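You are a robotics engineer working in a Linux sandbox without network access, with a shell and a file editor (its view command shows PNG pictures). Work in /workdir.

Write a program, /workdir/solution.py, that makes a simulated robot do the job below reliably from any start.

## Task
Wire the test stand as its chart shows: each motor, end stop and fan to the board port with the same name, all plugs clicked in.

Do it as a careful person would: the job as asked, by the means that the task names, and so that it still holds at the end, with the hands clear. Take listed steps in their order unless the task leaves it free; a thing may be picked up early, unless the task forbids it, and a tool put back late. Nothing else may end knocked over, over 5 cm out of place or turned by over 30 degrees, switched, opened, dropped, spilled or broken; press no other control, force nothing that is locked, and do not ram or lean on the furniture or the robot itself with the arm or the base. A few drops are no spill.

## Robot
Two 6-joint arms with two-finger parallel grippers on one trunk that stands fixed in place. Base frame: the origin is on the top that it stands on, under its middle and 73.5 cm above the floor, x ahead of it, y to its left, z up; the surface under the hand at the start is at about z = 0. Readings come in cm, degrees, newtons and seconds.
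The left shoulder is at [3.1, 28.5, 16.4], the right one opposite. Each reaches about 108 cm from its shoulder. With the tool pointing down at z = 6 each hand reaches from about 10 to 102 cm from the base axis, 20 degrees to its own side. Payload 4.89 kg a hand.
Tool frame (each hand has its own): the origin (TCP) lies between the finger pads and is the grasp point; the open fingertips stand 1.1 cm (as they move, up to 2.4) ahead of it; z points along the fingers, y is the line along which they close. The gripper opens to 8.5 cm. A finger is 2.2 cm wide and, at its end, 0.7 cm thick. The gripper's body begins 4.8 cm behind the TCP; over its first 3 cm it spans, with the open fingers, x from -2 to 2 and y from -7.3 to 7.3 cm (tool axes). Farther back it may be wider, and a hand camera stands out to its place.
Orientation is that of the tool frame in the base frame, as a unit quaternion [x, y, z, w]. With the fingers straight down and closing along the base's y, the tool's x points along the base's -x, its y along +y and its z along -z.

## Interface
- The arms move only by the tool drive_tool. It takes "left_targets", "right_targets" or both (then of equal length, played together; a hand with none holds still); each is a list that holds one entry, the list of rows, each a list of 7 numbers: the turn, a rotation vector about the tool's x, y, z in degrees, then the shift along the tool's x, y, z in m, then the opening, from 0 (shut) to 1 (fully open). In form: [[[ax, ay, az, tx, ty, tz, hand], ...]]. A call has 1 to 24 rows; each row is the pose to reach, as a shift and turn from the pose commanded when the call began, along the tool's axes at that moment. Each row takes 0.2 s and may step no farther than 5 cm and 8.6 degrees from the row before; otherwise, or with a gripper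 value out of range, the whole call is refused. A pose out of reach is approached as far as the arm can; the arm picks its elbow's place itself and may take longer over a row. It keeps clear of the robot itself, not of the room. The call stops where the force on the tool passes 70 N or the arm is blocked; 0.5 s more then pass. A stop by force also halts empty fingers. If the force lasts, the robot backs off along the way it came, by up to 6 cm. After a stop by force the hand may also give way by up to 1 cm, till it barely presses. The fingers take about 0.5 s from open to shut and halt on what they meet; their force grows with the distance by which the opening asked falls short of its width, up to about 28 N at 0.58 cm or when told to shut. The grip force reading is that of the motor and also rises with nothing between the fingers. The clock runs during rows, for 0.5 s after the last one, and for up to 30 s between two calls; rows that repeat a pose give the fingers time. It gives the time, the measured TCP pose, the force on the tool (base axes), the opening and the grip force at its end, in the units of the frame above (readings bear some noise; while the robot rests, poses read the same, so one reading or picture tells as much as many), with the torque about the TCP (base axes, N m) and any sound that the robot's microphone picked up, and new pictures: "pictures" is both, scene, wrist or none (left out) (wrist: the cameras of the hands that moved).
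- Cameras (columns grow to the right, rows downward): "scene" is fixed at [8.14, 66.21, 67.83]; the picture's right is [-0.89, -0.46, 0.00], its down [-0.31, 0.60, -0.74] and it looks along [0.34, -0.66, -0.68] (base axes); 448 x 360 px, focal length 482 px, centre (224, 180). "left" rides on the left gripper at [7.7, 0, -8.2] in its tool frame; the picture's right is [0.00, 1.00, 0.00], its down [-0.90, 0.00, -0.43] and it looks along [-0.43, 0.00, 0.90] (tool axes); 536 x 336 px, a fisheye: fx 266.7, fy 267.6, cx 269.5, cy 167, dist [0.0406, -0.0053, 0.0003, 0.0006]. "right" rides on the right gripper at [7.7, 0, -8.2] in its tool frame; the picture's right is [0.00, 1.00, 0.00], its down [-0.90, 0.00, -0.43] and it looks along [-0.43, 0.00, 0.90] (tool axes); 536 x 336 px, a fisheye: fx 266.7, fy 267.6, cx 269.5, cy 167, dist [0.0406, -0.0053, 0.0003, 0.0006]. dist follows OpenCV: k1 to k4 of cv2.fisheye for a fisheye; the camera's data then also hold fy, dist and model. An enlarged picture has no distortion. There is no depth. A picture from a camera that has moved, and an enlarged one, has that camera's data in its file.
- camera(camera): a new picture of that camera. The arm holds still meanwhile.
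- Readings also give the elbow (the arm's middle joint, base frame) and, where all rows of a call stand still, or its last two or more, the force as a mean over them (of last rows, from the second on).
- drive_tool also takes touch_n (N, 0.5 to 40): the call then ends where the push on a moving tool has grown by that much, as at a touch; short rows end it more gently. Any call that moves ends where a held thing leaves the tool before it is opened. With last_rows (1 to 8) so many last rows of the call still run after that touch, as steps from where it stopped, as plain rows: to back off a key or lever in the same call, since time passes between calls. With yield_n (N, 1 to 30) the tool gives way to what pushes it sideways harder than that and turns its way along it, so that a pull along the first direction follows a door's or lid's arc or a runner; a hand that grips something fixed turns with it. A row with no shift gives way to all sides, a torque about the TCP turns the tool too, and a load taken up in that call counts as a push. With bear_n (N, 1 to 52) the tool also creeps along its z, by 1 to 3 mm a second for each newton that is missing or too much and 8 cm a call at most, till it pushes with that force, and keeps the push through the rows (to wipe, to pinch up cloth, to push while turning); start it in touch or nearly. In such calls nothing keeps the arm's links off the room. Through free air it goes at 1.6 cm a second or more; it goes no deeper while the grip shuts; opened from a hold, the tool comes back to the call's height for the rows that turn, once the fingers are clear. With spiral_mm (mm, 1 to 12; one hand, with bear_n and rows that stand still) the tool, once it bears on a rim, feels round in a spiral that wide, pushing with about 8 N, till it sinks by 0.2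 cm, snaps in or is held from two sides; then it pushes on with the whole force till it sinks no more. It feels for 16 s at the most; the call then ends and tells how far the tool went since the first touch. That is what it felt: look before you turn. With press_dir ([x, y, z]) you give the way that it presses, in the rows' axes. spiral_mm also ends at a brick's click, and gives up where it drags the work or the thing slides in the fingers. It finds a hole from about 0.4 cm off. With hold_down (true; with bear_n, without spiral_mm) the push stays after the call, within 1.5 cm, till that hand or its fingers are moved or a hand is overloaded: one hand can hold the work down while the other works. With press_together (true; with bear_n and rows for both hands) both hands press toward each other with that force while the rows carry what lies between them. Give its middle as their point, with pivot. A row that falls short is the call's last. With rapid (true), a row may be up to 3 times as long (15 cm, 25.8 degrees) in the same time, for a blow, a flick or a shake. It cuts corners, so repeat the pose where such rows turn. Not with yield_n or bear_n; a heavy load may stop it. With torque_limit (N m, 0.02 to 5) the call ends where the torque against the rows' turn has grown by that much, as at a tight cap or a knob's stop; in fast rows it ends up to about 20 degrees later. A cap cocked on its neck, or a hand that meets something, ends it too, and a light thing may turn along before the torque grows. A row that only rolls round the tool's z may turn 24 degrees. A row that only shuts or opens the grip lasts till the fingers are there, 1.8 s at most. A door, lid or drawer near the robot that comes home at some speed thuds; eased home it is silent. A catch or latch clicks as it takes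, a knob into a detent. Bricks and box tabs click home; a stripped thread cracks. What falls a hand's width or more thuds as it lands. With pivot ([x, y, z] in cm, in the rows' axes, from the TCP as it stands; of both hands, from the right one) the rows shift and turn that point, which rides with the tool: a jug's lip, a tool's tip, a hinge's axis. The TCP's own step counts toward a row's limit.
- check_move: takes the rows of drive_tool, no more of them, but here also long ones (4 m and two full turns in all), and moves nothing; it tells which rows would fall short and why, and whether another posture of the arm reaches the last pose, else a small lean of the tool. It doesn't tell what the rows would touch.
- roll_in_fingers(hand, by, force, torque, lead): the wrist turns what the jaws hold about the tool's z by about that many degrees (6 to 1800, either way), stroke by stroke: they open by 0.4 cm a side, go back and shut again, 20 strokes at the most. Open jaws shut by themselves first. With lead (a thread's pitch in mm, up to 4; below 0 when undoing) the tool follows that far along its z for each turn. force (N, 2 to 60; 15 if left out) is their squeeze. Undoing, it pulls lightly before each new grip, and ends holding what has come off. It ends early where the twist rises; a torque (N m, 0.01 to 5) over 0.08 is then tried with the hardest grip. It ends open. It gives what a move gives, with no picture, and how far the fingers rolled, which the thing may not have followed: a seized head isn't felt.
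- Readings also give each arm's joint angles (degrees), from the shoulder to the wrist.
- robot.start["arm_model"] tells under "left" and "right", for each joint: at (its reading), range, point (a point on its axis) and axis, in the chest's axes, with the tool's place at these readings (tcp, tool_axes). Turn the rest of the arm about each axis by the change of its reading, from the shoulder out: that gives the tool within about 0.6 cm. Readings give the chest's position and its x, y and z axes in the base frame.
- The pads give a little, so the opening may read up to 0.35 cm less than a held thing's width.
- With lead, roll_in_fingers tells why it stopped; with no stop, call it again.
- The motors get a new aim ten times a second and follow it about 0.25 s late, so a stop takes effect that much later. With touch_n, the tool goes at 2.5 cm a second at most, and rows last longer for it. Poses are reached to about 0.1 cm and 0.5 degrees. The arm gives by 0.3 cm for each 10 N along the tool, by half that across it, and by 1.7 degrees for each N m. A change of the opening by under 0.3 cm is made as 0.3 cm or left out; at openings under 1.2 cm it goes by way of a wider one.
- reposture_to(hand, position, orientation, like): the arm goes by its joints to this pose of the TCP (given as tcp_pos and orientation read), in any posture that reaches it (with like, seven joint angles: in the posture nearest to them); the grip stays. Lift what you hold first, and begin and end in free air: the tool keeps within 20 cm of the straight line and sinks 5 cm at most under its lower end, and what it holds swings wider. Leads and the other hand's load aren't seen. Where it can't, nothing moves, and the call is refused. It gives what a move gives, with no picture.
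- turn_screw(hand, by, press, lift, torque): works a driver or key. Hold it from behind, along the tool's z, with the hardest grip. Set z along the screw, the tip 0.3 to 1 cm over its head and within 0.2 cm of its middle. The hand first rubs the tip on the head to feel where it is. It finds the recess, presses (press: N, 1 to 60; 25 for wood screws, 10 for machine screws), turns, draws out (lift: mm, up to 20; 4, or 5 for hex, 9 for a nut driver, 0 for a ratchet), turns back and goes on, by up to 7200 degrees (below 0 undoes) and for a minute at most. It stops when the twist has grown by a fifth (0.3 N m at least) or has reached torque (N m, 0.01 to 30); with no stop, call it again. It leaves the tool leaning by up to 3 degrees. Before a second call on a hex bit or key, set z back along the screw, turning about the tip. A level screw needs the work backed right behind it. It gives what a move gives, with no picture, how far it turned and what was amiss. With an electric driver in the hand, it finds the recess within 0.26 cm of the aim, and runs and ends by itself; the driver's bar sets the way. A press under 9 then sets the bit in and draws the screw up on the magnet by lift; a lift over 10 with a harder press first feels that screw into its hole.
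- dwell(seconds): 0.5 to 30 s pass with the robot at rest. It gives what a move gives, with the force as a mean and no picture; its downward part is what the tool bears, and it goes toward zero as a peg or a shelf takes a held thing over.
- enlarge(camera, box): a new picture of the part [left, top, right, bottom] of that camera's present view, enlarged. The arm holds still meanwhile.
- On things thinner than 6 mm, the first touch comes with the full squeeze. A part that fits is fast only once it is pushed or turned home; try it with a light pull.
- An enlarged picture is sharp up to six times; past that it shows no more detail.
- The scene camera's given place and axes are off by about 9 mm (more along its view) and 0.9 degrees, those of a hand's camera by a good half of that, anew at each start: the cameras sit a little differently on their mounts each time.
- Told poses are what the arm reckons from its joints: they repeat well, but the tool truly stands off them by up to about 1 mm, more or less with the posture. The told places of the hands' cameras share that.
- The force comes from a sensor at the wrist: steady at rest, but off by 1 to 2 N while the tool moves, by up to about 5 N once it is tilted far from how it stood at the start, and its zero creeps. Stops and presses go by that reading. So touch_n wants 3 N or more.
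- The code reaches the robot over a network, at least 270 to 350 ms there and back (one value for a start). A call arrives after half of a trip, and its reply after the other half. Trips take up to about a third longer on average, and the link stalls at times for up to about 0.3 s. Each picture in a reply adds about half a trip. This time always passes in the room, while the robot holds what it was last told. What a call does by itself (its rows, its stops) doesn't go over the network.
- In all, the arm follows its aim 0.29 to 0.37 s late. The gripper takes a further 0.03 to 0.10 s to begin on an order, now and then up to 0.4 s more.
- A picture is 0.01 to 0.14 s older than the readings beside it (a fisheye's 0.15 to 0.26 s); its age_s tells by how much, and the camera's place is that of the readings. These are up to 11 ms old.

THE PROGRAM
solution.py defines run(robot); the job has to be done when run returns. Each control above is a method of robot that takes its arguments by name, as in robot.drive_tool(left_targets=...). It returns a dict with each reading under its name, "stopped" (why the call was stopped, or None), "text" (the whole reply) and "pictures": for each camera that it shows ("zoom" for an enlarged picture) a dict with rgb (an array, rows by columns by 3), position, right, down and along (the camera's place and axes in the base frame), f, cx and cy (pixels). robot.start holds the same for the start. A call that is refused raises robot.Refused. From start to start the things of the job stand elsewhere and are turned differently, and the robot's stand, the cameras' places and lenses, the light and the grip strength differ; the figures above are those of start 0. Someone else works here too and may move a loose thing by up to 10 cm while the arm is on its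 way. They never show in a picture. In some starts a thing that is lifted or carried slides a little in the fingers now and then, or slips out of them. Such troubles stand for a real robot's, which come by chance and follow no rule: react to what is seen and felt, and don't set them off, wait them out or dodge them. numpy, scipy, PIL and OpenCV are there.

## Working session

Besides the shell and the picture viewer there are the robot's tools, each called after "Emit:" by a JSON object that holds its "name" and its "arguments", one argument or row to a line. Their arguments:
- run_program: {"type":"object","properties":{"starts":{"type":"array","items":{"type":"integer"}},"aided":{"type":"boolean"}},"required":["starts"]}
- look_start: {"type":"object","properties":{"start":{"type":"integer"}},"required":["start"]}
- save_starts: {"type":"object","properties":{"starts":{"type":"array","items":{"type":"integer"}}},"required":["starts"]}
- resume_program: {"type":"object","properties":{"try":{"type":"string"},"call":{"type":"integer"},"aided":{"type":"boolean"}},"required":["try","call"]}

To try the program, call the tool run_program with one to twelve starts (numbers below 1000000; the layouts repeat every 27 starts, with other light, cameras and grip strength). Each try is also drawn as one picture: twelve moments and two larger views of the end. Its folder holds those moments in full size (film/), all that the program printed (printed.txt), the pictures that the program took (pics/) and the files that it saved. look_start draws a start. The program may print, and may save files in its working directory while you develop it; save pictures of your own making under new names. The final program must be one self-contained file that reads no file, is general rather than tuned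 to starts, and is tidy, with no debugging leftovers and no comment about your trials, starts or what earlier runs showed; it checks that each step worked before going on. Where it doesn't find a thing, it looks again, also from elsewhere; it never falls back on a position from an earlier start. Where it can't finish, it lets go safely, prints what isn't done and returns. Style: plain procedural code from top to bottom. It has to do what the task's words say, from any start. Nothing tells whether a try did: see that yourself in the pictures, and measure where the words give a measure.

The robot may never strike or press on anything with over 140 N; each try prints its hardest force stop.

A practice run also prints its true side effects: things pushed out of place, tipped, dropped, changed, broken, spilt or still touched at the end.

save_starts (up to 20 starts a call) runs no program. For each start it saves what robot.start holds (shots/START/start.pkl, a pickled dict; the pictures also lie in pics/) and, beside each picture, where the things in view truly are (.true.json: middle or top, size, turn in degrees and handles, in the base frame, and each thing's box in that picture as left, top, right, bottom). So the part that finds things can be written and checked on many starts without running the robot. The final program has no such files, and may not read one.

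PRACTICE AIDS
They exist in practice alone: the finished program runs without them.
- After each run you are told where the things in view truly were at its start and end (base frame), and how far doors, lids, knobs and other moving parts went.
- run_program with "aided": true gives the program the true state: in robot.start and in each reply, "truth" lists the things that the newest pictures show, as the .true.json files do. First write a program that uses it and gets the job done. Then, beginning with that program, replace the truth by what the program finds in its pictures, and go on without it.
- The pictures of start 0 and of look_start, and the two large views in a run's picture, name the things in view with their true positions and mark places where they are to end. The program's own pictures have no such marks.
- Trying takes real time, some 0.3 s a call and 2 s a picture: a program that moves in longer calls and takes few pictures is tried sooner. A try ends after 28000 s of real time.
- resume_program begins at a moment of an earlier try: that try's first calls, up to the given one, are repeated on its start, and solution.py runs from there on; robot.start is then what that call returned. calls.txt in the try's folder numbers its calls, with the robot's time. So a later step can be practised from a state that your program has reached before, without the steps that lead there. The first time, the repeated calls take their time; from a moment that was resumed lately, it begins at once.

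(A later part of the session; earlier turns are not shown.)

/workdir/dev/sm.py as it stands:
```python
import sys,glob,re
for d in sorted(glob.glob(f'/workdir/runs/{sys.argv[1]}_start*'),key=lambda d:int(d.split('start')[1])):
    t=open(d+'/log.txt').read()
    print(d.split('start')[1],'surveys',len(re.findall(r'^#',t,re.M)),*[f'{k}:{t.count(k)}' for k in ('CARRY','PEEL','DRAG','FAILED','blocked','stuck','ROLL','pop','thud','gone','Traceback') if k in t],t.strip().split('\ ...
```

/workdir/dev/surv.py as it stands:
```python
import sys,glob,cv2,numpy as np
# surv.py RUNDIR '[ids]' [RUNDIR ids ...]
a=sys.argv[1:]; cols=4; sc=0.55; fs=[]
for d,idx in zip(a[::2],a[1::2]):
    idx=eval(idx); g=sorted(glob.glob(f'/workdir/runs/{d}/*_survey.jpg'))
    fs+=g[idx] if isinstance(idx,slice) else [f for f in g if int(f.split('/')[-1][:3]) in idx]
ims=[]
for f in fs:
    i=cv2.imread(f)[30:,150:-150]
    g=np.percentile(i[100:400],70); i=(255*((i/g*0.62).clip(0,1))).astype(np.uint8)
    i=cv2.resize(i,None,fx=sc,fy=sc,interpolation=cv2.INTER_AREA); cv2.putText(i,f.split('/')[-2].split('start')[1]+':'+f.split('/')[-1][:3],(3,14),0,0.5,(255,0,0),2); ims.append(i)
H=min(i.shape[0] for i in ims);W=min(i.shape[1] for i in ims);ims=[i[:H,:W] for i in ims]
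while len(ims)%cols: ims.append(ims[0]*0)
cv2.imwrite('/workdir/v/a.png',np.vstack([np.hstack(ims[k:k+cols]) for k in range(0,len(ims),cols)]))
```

Emit:
{"name": "run_program", "arguments": {
  "starts": [29,30,31,35,37,38,41,44,49,50,51,70]
}}

```text
start 29: the program ran to its end; ended at 1587 s after 815 calls; force stops 0; side effects: none; picture: runs/023_start29/film.png
truly, at the start (base frame, cm): red fan lead middle [23.4, 11.6, 0.2]; red lead plug middle [33.0, 12.4, 0.6], turned -97.0 degrees; red lead plug middle [32.5, 8.6, 0.6], turned -97.0 degrees; yellow end stop lead middle [21.8, -15.9, 0.2]; yellow lead plug middle [30.8, -19.1, 0.6], turned -121.0 degrees; yellow lead plug middle [28.8, -22.4, 0.6], turned -121.0 degrees; black motor lead middle [28.6, 0.8, 0.2]; black lead plug middle [37.9, 3.1, 0.6], turned -87.0 degrees; black lead plug middle [38.1, -0.7, 0.6], turned -87.0 degrees; black motor lead middle [24.7, 23.3, 0.3]; black lead plug middle [32.1, 29.5, 0.6], turned -61.0 degrees; black lead plug middle [33.8, 26.1, 0.6], turned -60.0 degrees; black motor lead middle [20.9, -6.5, 0.2]; black lead plug middle [29.7, -2.6, 0.6], turned -77.0 degrees; black lead plug middle [30.5, -6.3, 0.6], turned -77.0 degrees; black motor lead middle [24.5, -31.1, 0.2]
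truly, at the end (base frame, cm): red fan lead middle [34.6, 19.0, 1.8]; red lead plug middle [42.5, 28.5, 3.1], turned -94.0 degrees; red lead plug middle [42.6, 9.2, 3.0], turned -90.0 degrees; yellow end stop lead middle [34.4, -18.8, 1.6]; yellow lead plug middle [42.6, -10.0, 3.0], turned -90.0 degrees; yellow lead plug middle [42.6, -27.8, 3.0], turned -91.0 degrees; black motor lead middle [34.0, 7.0, 1.4]; black lead plug middle [42.6, 14.4, 3.0], turned -89.0 degrees; black lead plug middle [42.6, -0.4, 3.0], turned -90.0 degrees; black motor lead middle [42.1, 27.7, 2.0]; black lead plug middle [41.2, 37.4, 0.8], turned -164.0 degrees; black lead plug middle [43.1, 35.6, 0.9], turned 173.0 degrees; black motor lead middle [34.0, -11.1, 1.5]; black lead plug middle [42.6, -3.6, 3.0], turned -90.0 degrees; black lead plug middle [42.7, -18.4, 3.0], turned -90.0 degrees; black motor lead middle [34.2, -15.0, 1.6]

start 30: the program ran to its end; ended at 1555 s after 835 calls; force stops 0; side effects: none; picture: runs/023_start30/film.png
truly, at the start (base frame, cm): red fan lead middle [16.8, 5.4, 0.2]; red lead plug middle [26.4, 6.7, 0.6], turned -94.0 degrees; red lead plug middle [26.1, 2.9, 0.6], turned -94.0 degrees; yellow end stop lead middle [21.7, -30.6, 0.3]; yellow lead plug middle [29.6, -24.9, 0.6], turned -66.0 degrees; yellow lead plug middle [31.0, -28.5, 0.6], turned -64.0 degrees; black motor lead middle [25.7, 0.6, 0.2]; black lead plug middle [33.4, 6.7, 0.6], turned -91.0 degrees; black lead plug middle [33.3, 2.9, 0.6], turned -91.0 degrees; black motor lead middle [19.5, 25.4, 0.2]; black lead plug middle [28.4, 21.8, 0.6], turned -123.0 degrees; black lead plug middle [26.4, 18.6, 0.6], turned -123.0 degrees; black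 motor lead middle [16.1, -9.4, 0.2]; black lead plug middle [25.5, -7.5, 0.6], turned -90.0 degrees; black lead plug middle [25.5, -11.3, 0.6], turned -90.0 degrees; black motor lead middle [23.4, -36.8, 0.3]
truly, at the end (base frame, cm): red fan lead middle [29.5, 13.8, 1.7]; red lead plug middle [37.6, 23.4, 3.0], turned -89.0 degrees; red lead plug middle [37.6, 4.2, 3.0], turned -90.0 degrees; yellow end stop lead middle [29.4, -24.0, 1.4]; yellow lead plug middle [37.6, -15.0, 3.0], turned -89.0 degrees; yellow lead plug middle [37.6, -32.8, 3.0], turned -91.0 degrees; black motor lead middle [29.6, 0.5, 1.5]; black lead plug middle [37.6, 9.4, 3.0], turned -90.0 degrees; black lead plug middle [37.6, -5.3, 3.0], turned -93.0 degrees; black motor lead middle [29.1, 5.9, 1.6]; black lead plug middle [37.6, 14.2, 3.0], turned -89.0 degrees; black lead plug middle [37.6, -2.2, 3.0], turned -90.0 degrees; black motor lead middle [29.0, -16.1, 1.4]; black lead plug middle [37.6, -8.6, 3.0], turned -89.0 degrees; black lead plug middle [37.7, -23.4, 3.0], turned -90.0 degrees; black motor lead middle [29.2, -19.1, 1.5]

start 31: the program ran to its end; ended at 1470 s after 708 calls; force stops 0; side effects: none; picture: runs/023_start31/film.png
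truly, at the start (base frame, cm): red fan lead middle [19.0, 17.3, 0.2]; red lead plug middle [28.5, 15.7, 0.6], turned -111.0 degrees; red lead plug middle [27.1, 12.1, 0.6], turned -111.0 degrees; yellow end stop lead middle [28.4, -22.8, 0.4]; yellow lead plug middle [37.0, -18.3, 0.6], turned -73.0 degrees; yellow lead plug middle [37.7, -21.7, 0.6], turned -72.0 degrees; black motor lead middle [27.1, 9.3, 0.2]; black lead plug middle [36.6, 11.8, 0.6], turned -95.0 degrees; black lead plug middle [36.2, 8.0, 0.6], turned -95.0 degrees; black motor lead middle [22.7, 27.7, 0.2]; black lead plug middle [30.9, 32.7, 0.6], turned -70.0 degrees; black lead plug middle [32.2, 29.1, 0.6], turned -70.0 degrees; black motor lead middle [27.7, -2.1, 0.2]; black lead plug middle [36.6, 1.6, 0.6], turned -79.0 degrees; black lead plug middle [37.3, -2.2, 0.6], turned -79.0 degrees; black motor lead middle [27.4, -25.6, 0.3]
truly, at the end (base frame, cm): red fan lead middle [34.4, 23.8, 1.7]; red lead plug middle [42.6, 33.4, 3.0], turned -90.0 degrees; red lead plug middle [42.5, 14.2, 3.0], turned -90.0 degrees; yellow end stop lead middle [34.4, -13.6, 1.3]; yellow lead plug middle [42.6, -5.0, 3.0], turned -90.0 degrees; yellow lead plug middle [42.6, -22.8, 2.9], turned -91.0 degrees; black motor lead middle [34.0, 11.5, 1.5]; black lead plug middle [42.6, 19.4, 3.0], turned -90.0 degrees; black lead plug middle [42.6, 4.6, 3.0], turned -91.0 degrees; black motor lead middle [34.2, 15.9, 1.6]; black lead plug middle [42.6, 24.2, 3.0], turned -90.0 degrees; black lead plug middle [42.6, 7.8, 3.0], turned -90.0 degrees; black motor lead middle [34.0, -6.1, 1.4]; black lead plug middle [42.6, 1.4, 3.0], turned -90.0 degrees; black lead plug middle [42.6, -13.4, 3.0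], turned -91.0 degrees; black motor lead middle [34.1, -10.0, 1.6]

start 35: the program ran to its end; ended at 1259 s after 710 calls; force stops 0; side effects: none; picture: runs/023_start35/film.png
truly, at the start (base frame, cm): red fan lead middle [22.6, 5.7, 0.4]; red lead plug middle [29.9, 11.4, 0.6], turned -63.0 degrees; red lead plug middle [31.0, 10.2, 0.6], turned -52.0 degrees; yellow end stop lead middle [22.5, -20.5, 0.2]; yellow lead plug middle [32.1, -21.5, 0.6], turned -107.0 degrees; yellow lead plug middle [30.9, -25.1, 0.6], turned -107.0 degrees; black motor lead middle [29.1, 4.4, 0.2]; black lead plug middle [38.0, 8.1, 0.6], turned -78.0 degrees; black lead plug middle [38.6, 4.4, 0.6], turned -78.0 degrees; black motor lead middle [24.6, 31.3, 0.2]; black lead plug middle [34.2, 32.0, 0.6], turned -97.0 degrees; black lead plug middle [33.7, 28.2, 0.6], turned -97.0 degrees; black motor lead middle [27.5, -9.4, 0.2]; black lead plug middle [36.2, -5.5, 0.6], turned -75.0 degrees; black lead plug middle [37.2, -9.2, 0.6], turned -76.0 degrees; black motor lead middle [28.8, -37.8, 0.2]
truly, at the end (base frame, cm): red fan lead middle [34.5, 18.8, 1.8]; red lead plug middle [42.6, 28.4, 3.0], turned -90.0 degrees; red lead plug middle [42.6, 9.2, 3.0], turned -90.0 degrees; yellow end stop lead middle [34.4, -18.7, 1.5]; yellow lead plug middle [42.6, -10.0, 3.0], turned -90.0 degrees; yellow lead plug middle [42.6, -27.8, 3.0], turned -91.0 degrees; black motor lead middle [33.9, 7.0, 1.5]; black lead plug middle [42.6, 14.4, 3.0], turned -90.0 degrees; black lead plug middle [42.5, -0.4, 3.0], turned -91.0 degrees; black motor lead middle [34.1, 11.0, 1.6]; black lead plug middle [42.6, 19.2, 3.0], turned -88.0 degrees; black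 lead plug middle [42.6, 2.9, 3.0], turned -93.0 degrees; black motor lead middle [34.0, -11.1, 1.5]; black lead plug middle [42.6, -3.6, 3.0], turned -89.0 degrees; black lead plug middle [42.6, -18.4, 3.0], turned -91.0 degrees; black motor lead middle [34.1, -15.0, 1.6]

start 37: the program ran to its end; ended at 1212 s after 662 calls; force stops 0; side effects: none; picture: runs/023_start37/film.png
truly, at the start (base frame, cm): red fan lead middle [27.9, 10.0, 0.2]; red lead plug middle [37.4, 11.5, 0.6], turned -91.0 degrees; red lead plug middle [37.3, 7.7, 0.6], turned -91.0 degrees; yellow end stop lead middle [21.7, -23.9, 0.2]; yellow lead plug middle [31.0, -21.4, 0.6], turned -87.0 degrees; yellow lead plug middle [31.2, -25.2, 0.6], turned -87.0 degrees; black motor lead middle [22.3, 5.8, 0.2]; black lead plug middle [32.0, 5.9, 0.6], turned -101.0 degrees; black lead plug middle [31.2, 2.2, 0.6], turned -101.0 degrees; black motor lead middle [25.1, 24.8, 0.2]; black lead plug middle [33.2, 29.9, 0.6], turned -70.0 degrees; black lead plug middle [34.6, 26.3, 0.6], turned -70.0 degrees; black motor lead middle [28.1, -10.7, 0.2]; black lead plug middle [36.2, -10.8, 0.6], turned -75.0 degrees; black lead plug middle [37.2, -14.5, 0.6], turned -75.0 degrees; black motor lead middle [21.3, -32.7, 0.2]
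truly, at the end (base frame, cm): red fan lead middle [34.6, 18.8, 1.8]; red lead plug middle [42.6, 28.4, 3.0], turned -90.0 degrees; red lead plug middle [42.6, 9.2, 3.0], turned -90.0 degrees; yellow end stop lead middle [34.3, -18.9, 1.5]; yellow lead plug middle [42.6, -10.0, 3.0], turned -89.0 degrees; yellow lead plug middle [42.6, -27.8, 3.0], turned -90.0 degrees; black motor lead middle [34.0, 7.0, 1.5]; black lead plug middle [42.6, 14.4, 3.0], turned -89.0 degrees; black lead plug middle [42.6, -0.4, 3.0], turned -91.0 degrees; black motor lead middle [34.1, 10.9, 1.6]; black lead plug middle [42.6, 19.2, 3.0], turned -89.0 degrees; black lead plug middle [42.6, 2.8, 3.0], turned -91.0 degrees; black motor lead middle [34.5, -9.6, 1.5]; black lead plug middle [42.6, -3.6, 3.0], turned -89.0 degrees; black lead plug middle [42.6, -18.4, 3.0], turned -90.0 degrees; black motor lead middle [34.1, -15.0, 1.6]

start 38: the program ran to its end; ended at 1511 s after 761 calls; force stops 0; side effects: none; picture: runs/023_start38/film.png
truly, at the start (base frame, cm): red fan lead middle [21.1, 12.6, 0.2]; red lead plug middle [30.3, 9.6, 0.6], turned -120.0 degrees; red lead plug middle [28.4, 6.4, 0.6], turned -121.0 degrees; yellow end stop lead middle [28.4, -15.2, 0.2]; yellow lead plug middle [37.8, -17.3, 0.6], turned -114.0 degrees; yellow lead plug middle [36.2, -20.7, 0.6], turned -114.0 degrees; black motor lead middle [28.5, 2.5, 0.2]; black lead plug middle [37.0, 6.9, 0.6], turned -73.0 degrees; black lead plug middle [38.1, 3.3, 0.6], turned -73.0 degrees; black motor lead middle [25.5, 26.1, 0.2]; black lead plug middle [32.8, 32.3, 0.6], turned -60.0 degrees; black lead plug middle [34.7, 29.0, 0.6], turned -60.0 degrees; black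 motor lead middle [28.9, -9.4, 0.2]; black lead plug middle [36.6, -8.6, 0.6], turned -65.0 degrees; black lead plug middle [38.2, -12.1, 0.6], turned -65.0 degrees; black motor lead middle [19.6, -26.7, 0.2]
truly, at the end (base frame, cm): red fan lead middle [34.6, 18.8, 1.8]; red lead plug middle [42.6, 28.4, 3.0], turned -90.0 degrees; red lead plug middle [42.6, 9.2, 3.0], turned -90.0 degrees; yellow end stop lead middle [34.4, -18.9, 1.5]; yellow lead plug middle [42.6, -10.0, 3.0], turned -89.0 degrees; yellow lead plug middle [42.6, -27.8, 3.0], turned -90.0 degrees; black motor lead middle [33.9, 7.0, 1.5]; black lead plug middle [42.6, 14.4, 3.0], turned -89.0 degrees; black lead plug middle [42.6, -0.4, 3.0], turned -91.0 degrees; black motor lead middle [34.1, 10.9, 1.7]; black lead plug middle [42.6, 19.2, 3.0], turned -90.0 degrees; black lead plug middle [42.6, 2.8, 3.0], turned -90.0 degrees; black motor lead middle [34.4, -9.8, 1.5]; black lead plug middle [42.6, -3.6, 3.0], turned -89.0 degrees; black lead plug middle [42.6, -18.4, 3.0], turned -91.0 degrees; black motor lead middle [34.0, -15.1, 1.6]

start 41: the program ran to its end; ended at 1310 s after 676 calls; force stops 0; side effects: none; picture: runs/023_start41/film.png
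truly, at the start (base frame, cm): red fan lead middle [18.6, 9.8, 0.2]; red lead plug middle [27.9, 9.0, 0.6], turned -105.0 degrees; red lead plug middle [27.7, 6.3, 0.6], turned -104.0 degrees; yellow end stop lead middle [29.3, -22.2, 0.2]; yellow lead plug middle [36.4, -15.7, 0.6], turned -59.0 degrees; yellow lead plug middle [38.4, -18.9, 0.6], turned -59.0 degrees; black motor lead middle [27.0, 3.7, 0.2]; black lead plug middle [36.8, 4.0, 0.6], turned -107.0 degrees; black lead plug middle [35.7, 0.3, 0.6], turned -107.0 degrees; black motor lead middle [21.7, 27.7, 0.2]; black lead plug middle [31.2, 28.2, 0.6], turned -98.0 degrees; black lead plug middle [30.7, 24.4, 0.6], turned -98.0 degrees; black motor lead middle [27.8, -11.2, 0.2]; black lead plug middle [36.9, -7.3, 0.6], turned -76.0 degrees; black lead plug middle [37.1, -11.0, 0.6], turned -75.0 degrees; black motor lead middle [23.3, -33.2, 0.2]
truly, at the end (base frame, cm): red fan lead middle [34.5, 18.8, 1.8]; red lead plug middle [42.5, 28.4, 3.0], turned -90.0 degrees; red lead plug middle [42.6, 9.2, 3.0], turned -90.0 degrees; yellow end stop lead middle [34.4, -18.8, 1.6]; yellow lead plug middle [42.6, -10.0, 3.0], turned -90.0 degrees; yellow lead plug middle [42.7, -27.8, 3.0], turned -90.0 degrees; black motor lead middle [34.0, 6.5, 1.5]; black lead plug middle [42.6, 14.4, 3.0], turned -89.0 degrees; black lead plug middle [42.6, -0.4, 3.0], turned -91.0 degrees; black motor lead middle [34.1, 10.9, 1.7]; black lead plug middle [42.6, 19.2, 3.0], turned -90.0 degrees; black lead plug middle [42.6, 2.8, 3.0], turned -91.0 degrees; black motor lead middle [33.9, -11.1, 1.5]; black lead plug middle [42.6, -3.6, 3.0], turned -89.0 degrees; black lead plug middle [42.6, -18.4, 3.0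], turned -92.0 degrees; black motor lead middle [34.1, -15.0, 1.7]

start 44: the program ran to its end; ended at 1523 s after 756 calls; force stops 0; side effects: none; picture: runs/023_start44/film.png
truly, at the start (base frame, cm): red fan lead middle [18.3, 18.5, 0.2]; red lead plug middle [27.8, 16.8, 0.6], turned -112.0 degrees; red lead plug middle [26.4, 13.2, 0.6], turned -112.0 degrees; yellow end stop lead middle [23.2, -13.3, 0.2]; yellow lead plug middle [32.7, -14.8, 0.6], turned -111.0 degrees; yellow lead plug middle [31.3, -18.4, 0.6], turned -111.0 degrees; black motor lead middle [16.3, 9.5, 0.2]; black lead plug middle [25.5, 6.9, 0.6], turned -117.0 degrees; black lead plug middle [23.8, 3.5, 0.6], turned -117.0 degrees; black motor lead middle [15.8, 29.8, 0.2]; black lead plug middle [24.0, 34.9, 0.6], turned -70.0 degrees; black lead plug middle [25.3, 31.3, 0.6], turned -70.0 degrees; black motor lead middle [24.3, -3.7, 0.2]; black lead plug middle [33.3, -0.4, 0.6], turned -81.0 degrees; black lead plug middle [33.9, -4.1, 0.6], turned -81.0 degrees; black motor lead middle [12.6, -24.8, 0.2]
truly, at the end (base frame, cm): red fan lead middle [29.4, 23.8, 2.1]; red lead plug middle [37.5, 33.4, 3.0], turned -90.0 degrees; red lead plug middle [37.6, 14.2, 3.1], turned -91.0 degrees; yellow end stop lead middle [29.3, -13.9, 1.5]; yellow lead plug middle [37.5, -5.0, 3.0], turned -89.0 degrees; yellow lead plug middle [37.6, -22.8, 3.0], turned -91.0 degrees; black motor lead middle [28.9, 12.0, 1.5]; black lead plug middle [37.6, 19.4, 3.0], turned -89.0 degrees; black lead plug middle [37.6, 4.6, 3.0], turned -91.0 degrees; black motor lead middle [29.0, 15.9, 1.9]; black lead plug middle [37.6, 24.2, 3.0], turned -88.0 degrees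; black lead plug middle [37.6, 7.8, 3.0], turned -91.0 degrees; black motor lead middle [29.0, -6.0, 1.3]; black lead plug middle [37.6, 1.4, 3.0], turned -89.0 degrees; black lead plug middle [37.6, -13.4, 3.0], turned -91.0 degrees; black motor lead middle [29.1, -10.0, 1.6]

start 49: the program ran to its end; ended at 1382 s after 719 calls; force stops 0; side effects: none; picture: runs/023_start49/film.png
truly, at the start (base frame, cm): red fan lead middle [26.5, -3.5, 0.2]; red lead plug middle [34.8, 1.4, 0.6], turned -70.0 degrees; red lead plug middle [36.1, -2.1, 0.6], turned -70.0 degrees; yellow end stop lead middle [21.7, -30.6, 0.4]; yellow lead plug middle [31.1, -32.2, 0.6], turned -108.0 degrees; yellow lead plug middle [30.3, -34.0, 0.6], turned -102.0 degrees; black motor lead middle [29.7, -9.3, 0.2]; black lead plug middle [38.8, -6.2, 0.6], turned -83.0 degrees; black lead plug middle [39.3, -10.0, 0.6], turned -83.0 degrees; black motor lead middle [15.9, 15.1, 0.2]; black lead plug middle [25.2, 17.7, 0.6], turned -86.0 degrees; black lead plug middle [25.5, 13.9, 0.6], turned -86.0 degrees; black motor lead middle [20.5, -16.9, 0.2]; black lead plug middle [29.5, -13.7, 0.6], turned -82.0 degrees; black lead plug middle [30.0, -17.5, 0.6], turned -82.0 degrees; black motor lead middle [24.6, -45.9, 0.2]
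truly, at the end (base frame, cm): red fan lead middle [34.5, 8.8, 1.8]; red lead plug middle [42.6, 18.4, 3.0], turned -89.0 degrees; red lead plug middle [42.6, -0.8, 3.0], turned -90.0 degrees; yellow end stop lead middle [34.3, -28.8, 1.6]; yellow lead plug middle [42.5, -20.0, 3.0], turned -89.0 degrees; yellow lead plug middle [42.7, -37.8, 3.0], turned -91.0 degrees; black motor lead middle [33.9, -3.0, 1.5]; black lead plug middle [42.6, 4.4, 3.0], turned -89.0 degrees; black lead plug middle [42.6, -10.3, 3.0], turned -91.0 degrees; black motor lead middle [34.1, 0.9, 1.7]; black lead plug middle [42.5, 9.2, 3.0], turned -89.0 degrees; black lead plug middle [42.6, -7.2, 3.0], turned -91.0 degrees; black motor lead middle [33.9, -21.1, 1.5]; black lead plug middle [42.6, -13.6, 3.0], turned -89.0 degrees; black lead plug middle [42.6, -28.4, 3.0], turned -91.0 degrees; black motor lead middle [34.1, -25.0, 1.7]

start 50: the program ran to its end; ended at 2465 s after 1680 calls; force stops 0; side effects: none; picture: runs/023_start50/film.png
truly, at the start (base frame, cm): red fan lead middle [25.1, -0.6, 0.2]; red lead plug middle [34.7, 0.7, 0.6], turned -94.0 degrees; red lead plug middle [34.4, -3.1, 0.6], turned -94.0 degrees; yellow end stop lead middle [19.9, -29.3, 0.4]; yellow lead plug middle [30.1, -31.2, 0.6], turned -109.0 degrees; yellow lead plug middle [27.0, -34.7, 0.6], turned -109.0 degrees; black motor lead middle [21.2, -8.6, 0.2]; black lead plug middle [30.6, -6.8, 0.6], turned -91.0 degrees; black lead plug middle [30.6, -10.6, 0.6], turned -91.0 degrees; black motor lead middle [29.6, 21.6, 0.2]; black lead plug middle [39.1, 20.1, 0.6], turned -111.0 degrees; black lead plug middle [37.7, 16.5, 0.6], turned -111.0 degrees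; black motor lead middle [29.2, -18.5, 0.2]; black lead plug middle [37.6, -17.5, 0.6], turned -71.0 degrees; black lead plug middle [38.8, -21.0, 0.6], turned -71.0 degrees; black motor lead middle [24.9, -41.1, 0.2]
truly, at the end (base frame, cm): red fan lead middle [34.6, 8.7, 1.7]; red lead plug middle [42.6, 18.4, 3.0], turned -90.0 degrees; red lead plug middle [42.6, -0.8, 3.0], turned -90.0 degrees; yellow end stop lead middle [34.3, -28.9, 1.6]; yellow lead plug middle [42.6, -20.0, 3.0], turned -89.0 degrees; yellow lead plug middle [42.6, -37.8, 3.0], turned -91.0 degrees; black motor lead middle [33.9, -3.1, 1.5]; black lead plug middle [42.6, 4.4, 3.0], turned -88.0 degrees; black lead plug middle [42.6, -10.4, 3.0], turned -91.0 degrees; black motor lead middle [34.1, 0.8, 1.6]; black lead plug middle [42.5, 9.2, 3.0], turned -88.0 degrees; black lead plug middle [42.6, -7.2, 3.0], turned -91.0 degrees; black motor lead middle [34.4, -19.8, 1.5]; black lead plug middle [42.6, -13.6, 3.0], turned -89.0 degrees; black lead plug middle [42.7, -28.4, 3.0], turned -90.0 degrees; black motor lead middle [34.1, -25.0, 1.6]

start 51: the program ran to its end; ended at 1615 s after 845 calls; force stops 0; side effects: none; picture: runs/023_start51/film.png
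truly, at the start (base frame, cm): red fan lead middle [18.3, 10.7, 0.3]; red lead plug middle [27.6, 8.9, 0.6], turned -110.0 degrees; red lead plug middle [27.0, 6.6, 0.6], turned -105.0 degrees; yellow end stop lead middle [19.1, -25.1, 0.4]; yellow lead plug middle [26.2, -19.1, 0.6], turned -65.0 degrees; yellow lead plug middle [28.4, -21.9, 0.6], turned -62.0 degrees; black motor lead middle [24.1, 4.1, 0.2]; black lead plug middle [33.8, 4.9, 0.6], turned -103.0 degrees; black lead plug middle [33.0, 1.2, 0.6], turned -103.0 degrees; black motor lead middle [24.6, 32.0, 0.2]; black lead plug middle [34.2, 31.5, 0.6], turned -105.0 degrees; black lead plug middle [33.2, 27.8, 0.6], turned -105.0 degrees; black motor lead middle [29.5, -8.1, 0.2]; black lead plug middle [38.9, -7.5, 0.6], turned -92.0 degrees; black lead plug middle [38.7, -11.3, 0.6], turned -92.0 degrees; black motor lead middle [23.3, -28.3, 0.2]
truly, at the end (base frame, cm): red fan lead middle [34.5, 18.9, 2.1]; red lead plug middle [42.6, 9.2, 3.0], turned 90.0 degrees; red lead plug middle [42.6, 28.4, 3.0], turned 91.0 degrees; yellow end stop lead middle [34.3, -18.9, 1.6]; yellow lead plug middle [42.6, -10.0, 3.0], turned -87.0 degrees; yellow lead plug middle [42.7, -27.8, 3.0], turned -90.0 degrees; black motor lead middle [34.0, 6.6, 1.4]; black lead plug middle [42.6, 14.4, 3.0], turned -89.0 degrees; black lead plug middle [42.6, -0.4, 3.0], turned -91.0 degrees; black motor lead middle [34.0, 10.9, 1.7]; black lead plug middle [42.5, 19.2, 3.0], turned -89.0 degrees; black lead plug middle [42.6, 2.8, 3.1], turned -91.0 degrees; black motor lead middle [33.9, -10.7, 1.5]; black lead plug middle [42.6, -3.6, 3.0], turned -89.0 degrees; black lead plug middle [42.6, -18.4, 3.0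], turned -91.0 degrees; yellow end stop lead middle [34.4, 14.9, 1.5]

start 70: the program ran to its end; ended at 1753 s after 1009 calls; force stops 0; side effects: none; picture: runs/023_start70/film.png
truly, at the start (base frame, cm): red fan lead middle [29.1, 6.2, 0.4]; red lead plug middle [36.8, 11.8, 0.6], turned -71.0 degrees; red lead plug middle [38.7, 8.0, 0.6], turned -65.0 degrees; yellow end stop lead middle [18.9, -24.3, 0.2]; yellow lead plug middle [26.7, -18.8, 0.6], turned -66.0 degrees; yellow lead plug middle [28.3, -22.3, 0.6], turned -66.0 degrees; black motor lead middle [27.0, 4.6, 0.3]; black lead plug middle [36.5, 4.1, 0.6], turned -107.0 degrees; black lead plug middle [35.6, 0.2, 0.6], turned -103.0 degrees; black motor lead middle [19.3, 23.3, 0.2]; black lead plug middle [27.8, 27.6, 0.6], turned -75.0 degrees; black lead plug middle [28.9, 23.9, 0.6], turned -75.0 degrees; black motor lead middle [21.5, -6.3, 0.2]; black lead plug middle [31.1, -5.7, 0.6], turned -97.0 degrees; black lead plug middle [30.6, -9.4, 0.6], turned -97.0 degrees; black motor lead middle [24.4, -32.6, 0.2]
truly, at the end (base frame, cm): red fan lead middle [34.7, 18.5, 1.7]; red lead plug middle [42.5, 28.4, 3.0], turned -90.0 degrees; red lead plug middle [42.6, 9.2, 3.0], turned -90.0 degrees; yellow end stop lead middle [34.4, -18.8, 1.5]; yellow lead plug middle [42.6, -10.0, 3.0], turned -89.0 degrees; yellow lead plug middle [42.6, -27.8, 3.0], turned -91.0 degrees; black motor lead middle [34.0, 6.9, 1.3]; black lead plug middle [42.6, 14.4, 3.0], turned -89.0 degrees; black lead plug middle [42.6, -0.4, 3.0], turned -91.0 degrees; black motor lead middle [34.0, 10.9, 1.6]; black lead plug middle [42.5, 19.2, 3.0], turned -90.0 degrees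; black lead plug middle [42.6, 2.8, 3.0], turned -91.0 degrees; black motor lead middle [33.9, -11.1, 1.4]; black lead plug middle [42.6, -3.6, 3.0], turned -89.0 degrees; black lead plug middle [42.6, -18.4, 3.0], turned -91.0 degrees; black motor lead middle [34.1, -15.0, 1.6]
```

```bash
cd /workdir; cp dev/p4.py dev/p4_023.py; python3 dev/sm.py 023; for s in 29 51; do echo "== $s"; python3 dev/lg.py 023_start$s | grep -v '^#[0-9]* P[bry] \[[-0-9 ]*\] [-0-9.]* [0-9.]*:[0-9]*!$' | cut -c1-200 | head -45; done
```

```text
29 surveys 64 CARRY:3 PEEL:1 DRAG:4 FAILED:7 Not wired: X
30 surveys 32 CARRY:4 PEEL:1 DRAG:12 All leads are wired and clicke
31 surveys 25 CARRY:4 PEEL:1 DRAG:5 All leads are wired and clicke
35 surveys 23 CARRY:4 DRAG:3 All leads are wired and clicke
37 surveys 21 CARRY:2 DRAG:3 blocked:2 All leads are wired and clicke
38 surveys 29 CARRY:6 DRAG:7 All leads are wired and clicke
41 surveys 23 CARRY:3 DRAG:4 All leads are wired and clicke
44 surveys 28 CARRY:5 DRAG:7 All leads are wired and clicke
49 surveys 25 CARRY:3 DRAG:3 FAILED:3 All leads are wired and clicke
50 surveys 68 CARRY:3 DRAG:33 FAILED:18 ROLL:5 Not wired: PART FAN
51 surveys 32 CARRY:6 PEEL:1 DRAG:10 All leads are wired and clicke
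70 surveys 32 CARRY:5 PEEL:1 DRAG:10 FAILED:1 All leads are wired and clicke
== 29
#1 CARRY r [-11 13 -8] [-24 12 0]
#3 CARRY b [-14 -2 10] [-12 -4 0]
#11 PEEL [-18 20 33] [-15 14 33] Py [-15 20 -32] 8.0 0.88:10!
#14 j8.0 2.0:[-21 20 90]>25.8 D [-20 10 95] [-18 6 25]
#18 plan b [-2 40 114] None
#19 plan b [-2 40 114] None plan b [-3 42 126] None
#20 plan b [-2 40 114] None
#21 plan b [-2 39 114] None plan b [-1 38 73] None
#22 plan b [-4 41 154] None
#23 plan b [-2 40 114] None
#24 plan b [-4 42 142] None
#25 plan b [-2 40 114] None
#26 plan b [-4 41 148] None
#27 j4.8 2.0:[-12 -3 -4]>21.2 Pb [-12 -3 -4] 21.2 touch@-12.6,-3.2,3.6 w0.0 XX
#29 j11.2 2.0:[-23 13 -4]>30.4 Pr [-23 13 -4] 30.4 touch@-24.3,13.3,3.6 w0.0 XX
#31 j11.2 2.6:[-23 13 -4]>30.4 Pr [-23 13 -4] 30.4 touch@-24.3,13.3,3.6 w0.0 XX
#33 j11.2 3.2:[-23 13 -5]>30.4 Pr [-23 13 -5] 30.4 touch@-24.3,13.3,3.6 w0.0 XX
#35 j11.2 3.8:[-23 13 -2]>30.4 Pr [-23 13 -2] 30.4 touch@-24.3,13.3,3.7 w0.0 XX
#37 j11.2 4.4:[-23 13 -4]>30.4 D [-28 14 -6] [-32 17 -6]
#41 j11.2 0.0:[-22 15 -114]>11.2 Pr [-22 15 -114] 11.2 short@-21.9,15.8,11.7 w0.0 XX
#46 plan b [-2 39 110] None
#47 plan b [-2 39 110] None plan b [-3 42 140] None
#48 plan b [-2 39 110] None
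#49 plan b [-1 38 74] None plan b [-2 39 112] None
#50 plan b [1 46 77] None
#51 plan b [-2 40 110] None plan b [-4 41 160] None
#52 plan b [-2 40 110] None
#53 plan b [-2 29 -98] None
#54 plan b [-2 39 110] None plan b [-4 41 156] None
#55 j4.8 2.0:[-12 -3 -4]>21.2 Pb [-12 -3 -4] 21.2 touch@-12.5,-3.1,3.6 w0.0 XX
#57 CARRY r [-7 -12 28] [-26 -20 -24]
#59 j-1.6 2.0:[-12 -5 -2]>-16.4 D [-16 -5 6] [-20 -8 6]
#78 j-11.2 2.0:[-27 -21 -22]>-30.4 D [-30 -17 -31] [-32 -13 -31]
#85 plan b [-2 40 110] None plan b [-1 38 78] None
#86 plan b [-2 40 110] None
#87 plan b [-1 38 65] None plan b [-2 40 110] None
#88 plan b [-2 39 112] None plan b [-4 41 147] None
#89 plan b [-4 42 142] None
#90 plan b [-2 39 112] None
#91 plan b [1 45 53] None
#92 plan b [-4 42 138] None
#93 plan b [-4 43 130] None
#94
#95 plan b [-2 39 110] None
#96 plan b [-1 38 69] None plan b [-2 39 110] None
== 51
#1 D [-20 10 -15] [-32 11 -15]
#2 CARRY b [-10 5 -15] [-7 12 36]
#4 j1.6 2.0:[-7 11 35]>1.6 D [-10 10 41] [-16 9 41]
#5 CARRY b [-5 -7 -4] [-20 -7 12]
#13 PEEL [-16 17 33] [-15 20 33] Py [-13 17 8] 8.0 0.92:10!
#16 j8.0 2.0:[-19 21 85]>25.8 D [-19 14 90] [-19 8 55]
#26 j11.2 2.0:[-25 8 -100]>11.2 D [-26 7 80] [-30 14 80]
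#27 j11.2 8.0:[-27 11 -124]>30.4 D [-25 14 54] [-22 18 124]
#31 j11.2 8.0:[-25 17 -120]>11.2 D [-25 17 60] [-22 13 130]
#35 CARRY r [-11 -12 15] [-28 -17 36]
#37 CARRY y [-16 -19 26] [-7 -20 -12]
#39 j-1.6 2.0:[-20 -8 12]>-16.4 D [-24 -9 10] [-28 -12 10]
#46 j-8.0 2.0:[-7 -20 -14]>-8.0 D [-11 -19 -12] [-16 -16 -12]
#47 CARRY r [-28 -17 36] [-22 -11 0]
#49 CARRY b [-11 -30 -22] [-8 -31 0]
#57 j-4.8 2.0:[-8 -30 -4]>-4.8 D [-14 -32 5] [-18 -35 5]
#64 j-11.2 2.0:[-19 -10 13]>-30.4 D [-23 -11 16] [-27 -14 16]
All leads are wired and clicked in.
```

```bash
cd /workdir; python3 dev/lg.py 023_start50 | grep -v '^#[0-9]* P[bry] \[[-0-9 ]*\] [-0-9.]* [0-9.]*:[0-9]*!$' | cut -c1-150 | sed -n 4,24p; python3 dev/surv.py 023_start29 '[1,5,11,14,15,18]' 023_start50 '[29,33,36,39,42,45,48,51,54,57,60,63]'
```

```text
#26 Pr [-18 29 98] 30.4 0.83:11! short@-3.6,-19.6,16.1
#29 CARRY b [-5 -7 18] [-8 -6 0]
#31 D [-16 -9 12] [-22 -7 12]
#32 D [-17 -13 20] [-25 -12 20]
#33 j-1.6 2.0:[-8 -6 4]>-16.4 D [-19 -2 -22] [-25 -2 -22]
#40 D [-22 -13 2] [-25 -9 2]
#41 CARRY b [-9 -29 3] [-7 -31 12] short@-3.5,-26.5,18.5
#43 D [-18 -15 14] [-22 -12 14]
#47 Py [-10 -25 -64] -25.8 short@-7.5,-24.7,22.8 0.69:12!
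#50 D [-14 -13 -88] [-19 -10 -123]
#51 j-4.8 2.0:[-7 -30 12]>-4.8 plan b [-7 -32 12] None D [-12 -31 4] [-17 -30 4]
#55 Pb [-11 -27 -73] -21.2 short@-8.8,-24.6,24.0 0.82:12!
#58 j-11.2 2.0:[-18 -9 105]>-30.4 D [-18 -16 -67] [-22 -19 -102] w0.23
#59 Pr [-18 -9 102] -30.4 h61 0.11,0.08,0.15 p7 q0.81 0.83:12!
#63 j-11.2 12.0:[-23 -20 153]>-11.2 D [-13 -23 -12] [-6 -28 -12] w0.2
#64 j-11.2 14.0:[ 1 -18 88]>-11.2 D [-5 -29 -20] [-13 -27 -20] w0.23
#65 j-11.2 8.0:[-16 -26 164]>-11.2 D [-16 -26 -16] [-11 -29 -86] w1.85
#66 j-11.2 8.0:[-12 -30 162]>-11.2 D [-12 -30 -18] [-15 -25 -88] w1.85
#67 j-11.2 8.0:[-14 -25 125]>-11.2 D [-14 -25 -55] [-17 -21 -125] w1.85
#68 j-11.2 0.0:[-16 -23 108]>-11.2 Pr [-16 -23 108] -11.2 w1.85 ROLL 1 False XX
#70 j-11.2 0.6:[-16 -23 108]>-11.2 Pr [-16 -23 108] -11.2 w1.85 ROLL -1 False XX
```

View /workdir/v/a.png

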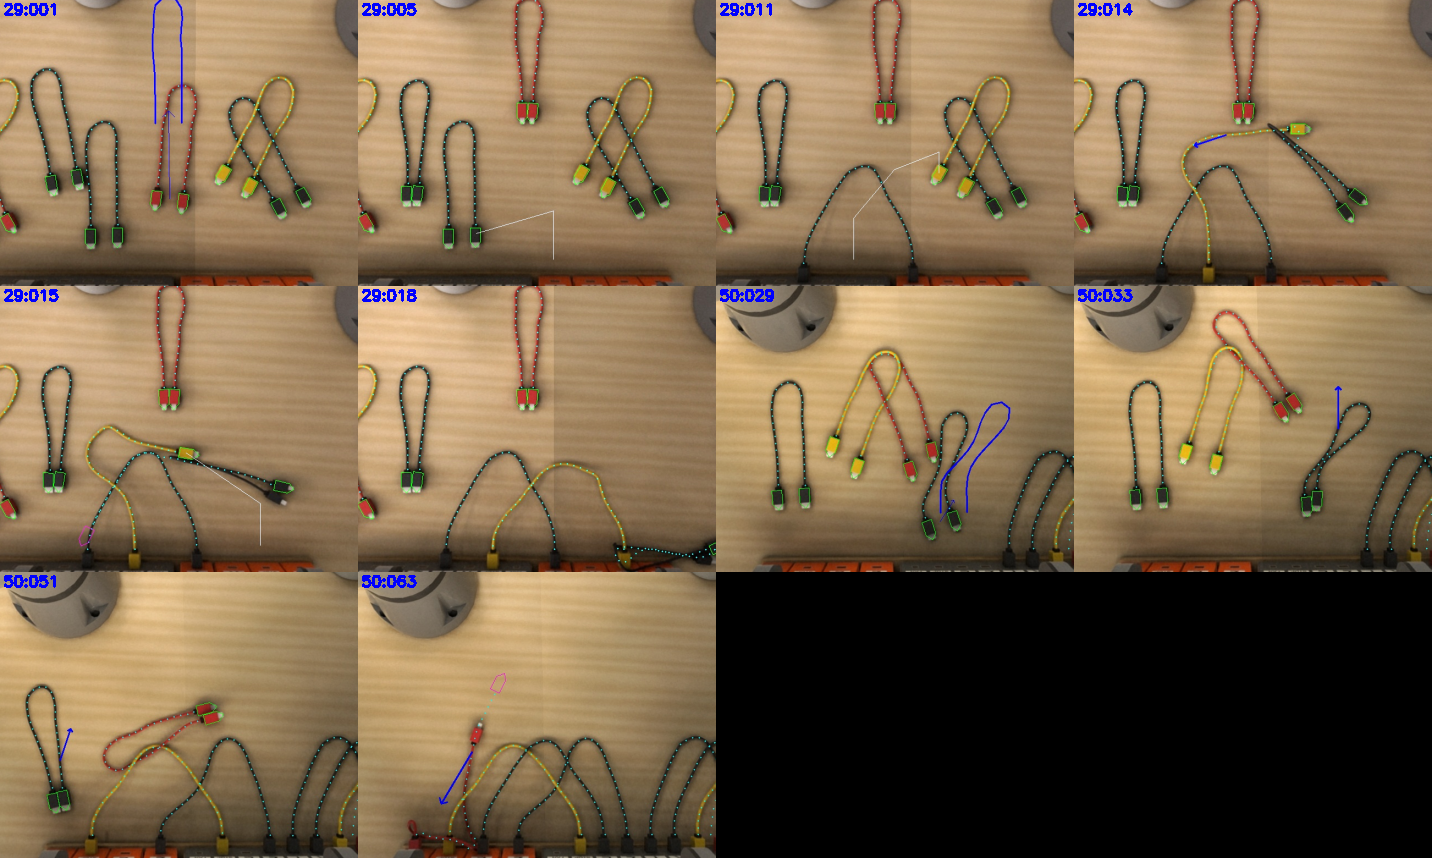

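```bash
cd /workdir; ls; ls dev; wc -l dev/p*.py
```

```text
__pycache__
dev
pics
runs
shots
solution.py
start0
v
base0.py
build.sh
cal009.pkl
crop.py
dbg.py
firsts.txt
firsts17.txt
geo.py
lg.py
m2.py
mont.py
p1.py
p2.py
p2_old.py
p2b.py
p3.py
p4.py
p4_015.py
p4_017.py
p4_020.py
p4_021.py
p4_023.py
p4_old.py
sm.py
surv.py
t1.py
t10.py
t11.py
t12.py
t13.py
t14.py
t15.py
t16.py
t17.py
t18.py
t19.py
t2.py
t20.py
t21.py
t3.py
t4.py
t5.py
t6.py
t7.py
t8.py
t9.py
x1.py
x2.py
x3.py
x4.py
x5.py
x_ba.npy
   259 dev/p1.py
   191 dev/p2.py
   163 dev/p2_old.py
    64 dev/p2b.py
   178 dev/p3.py
   670 dev/p4.py
   329 dev/p4_015.py
   502 dev/p4_017.py
   654 dev/p4_020.py
   658 dev/p4_021.py
   670 dev/p4_023.py
   212 dev/p4_old.py
  4550 total
```

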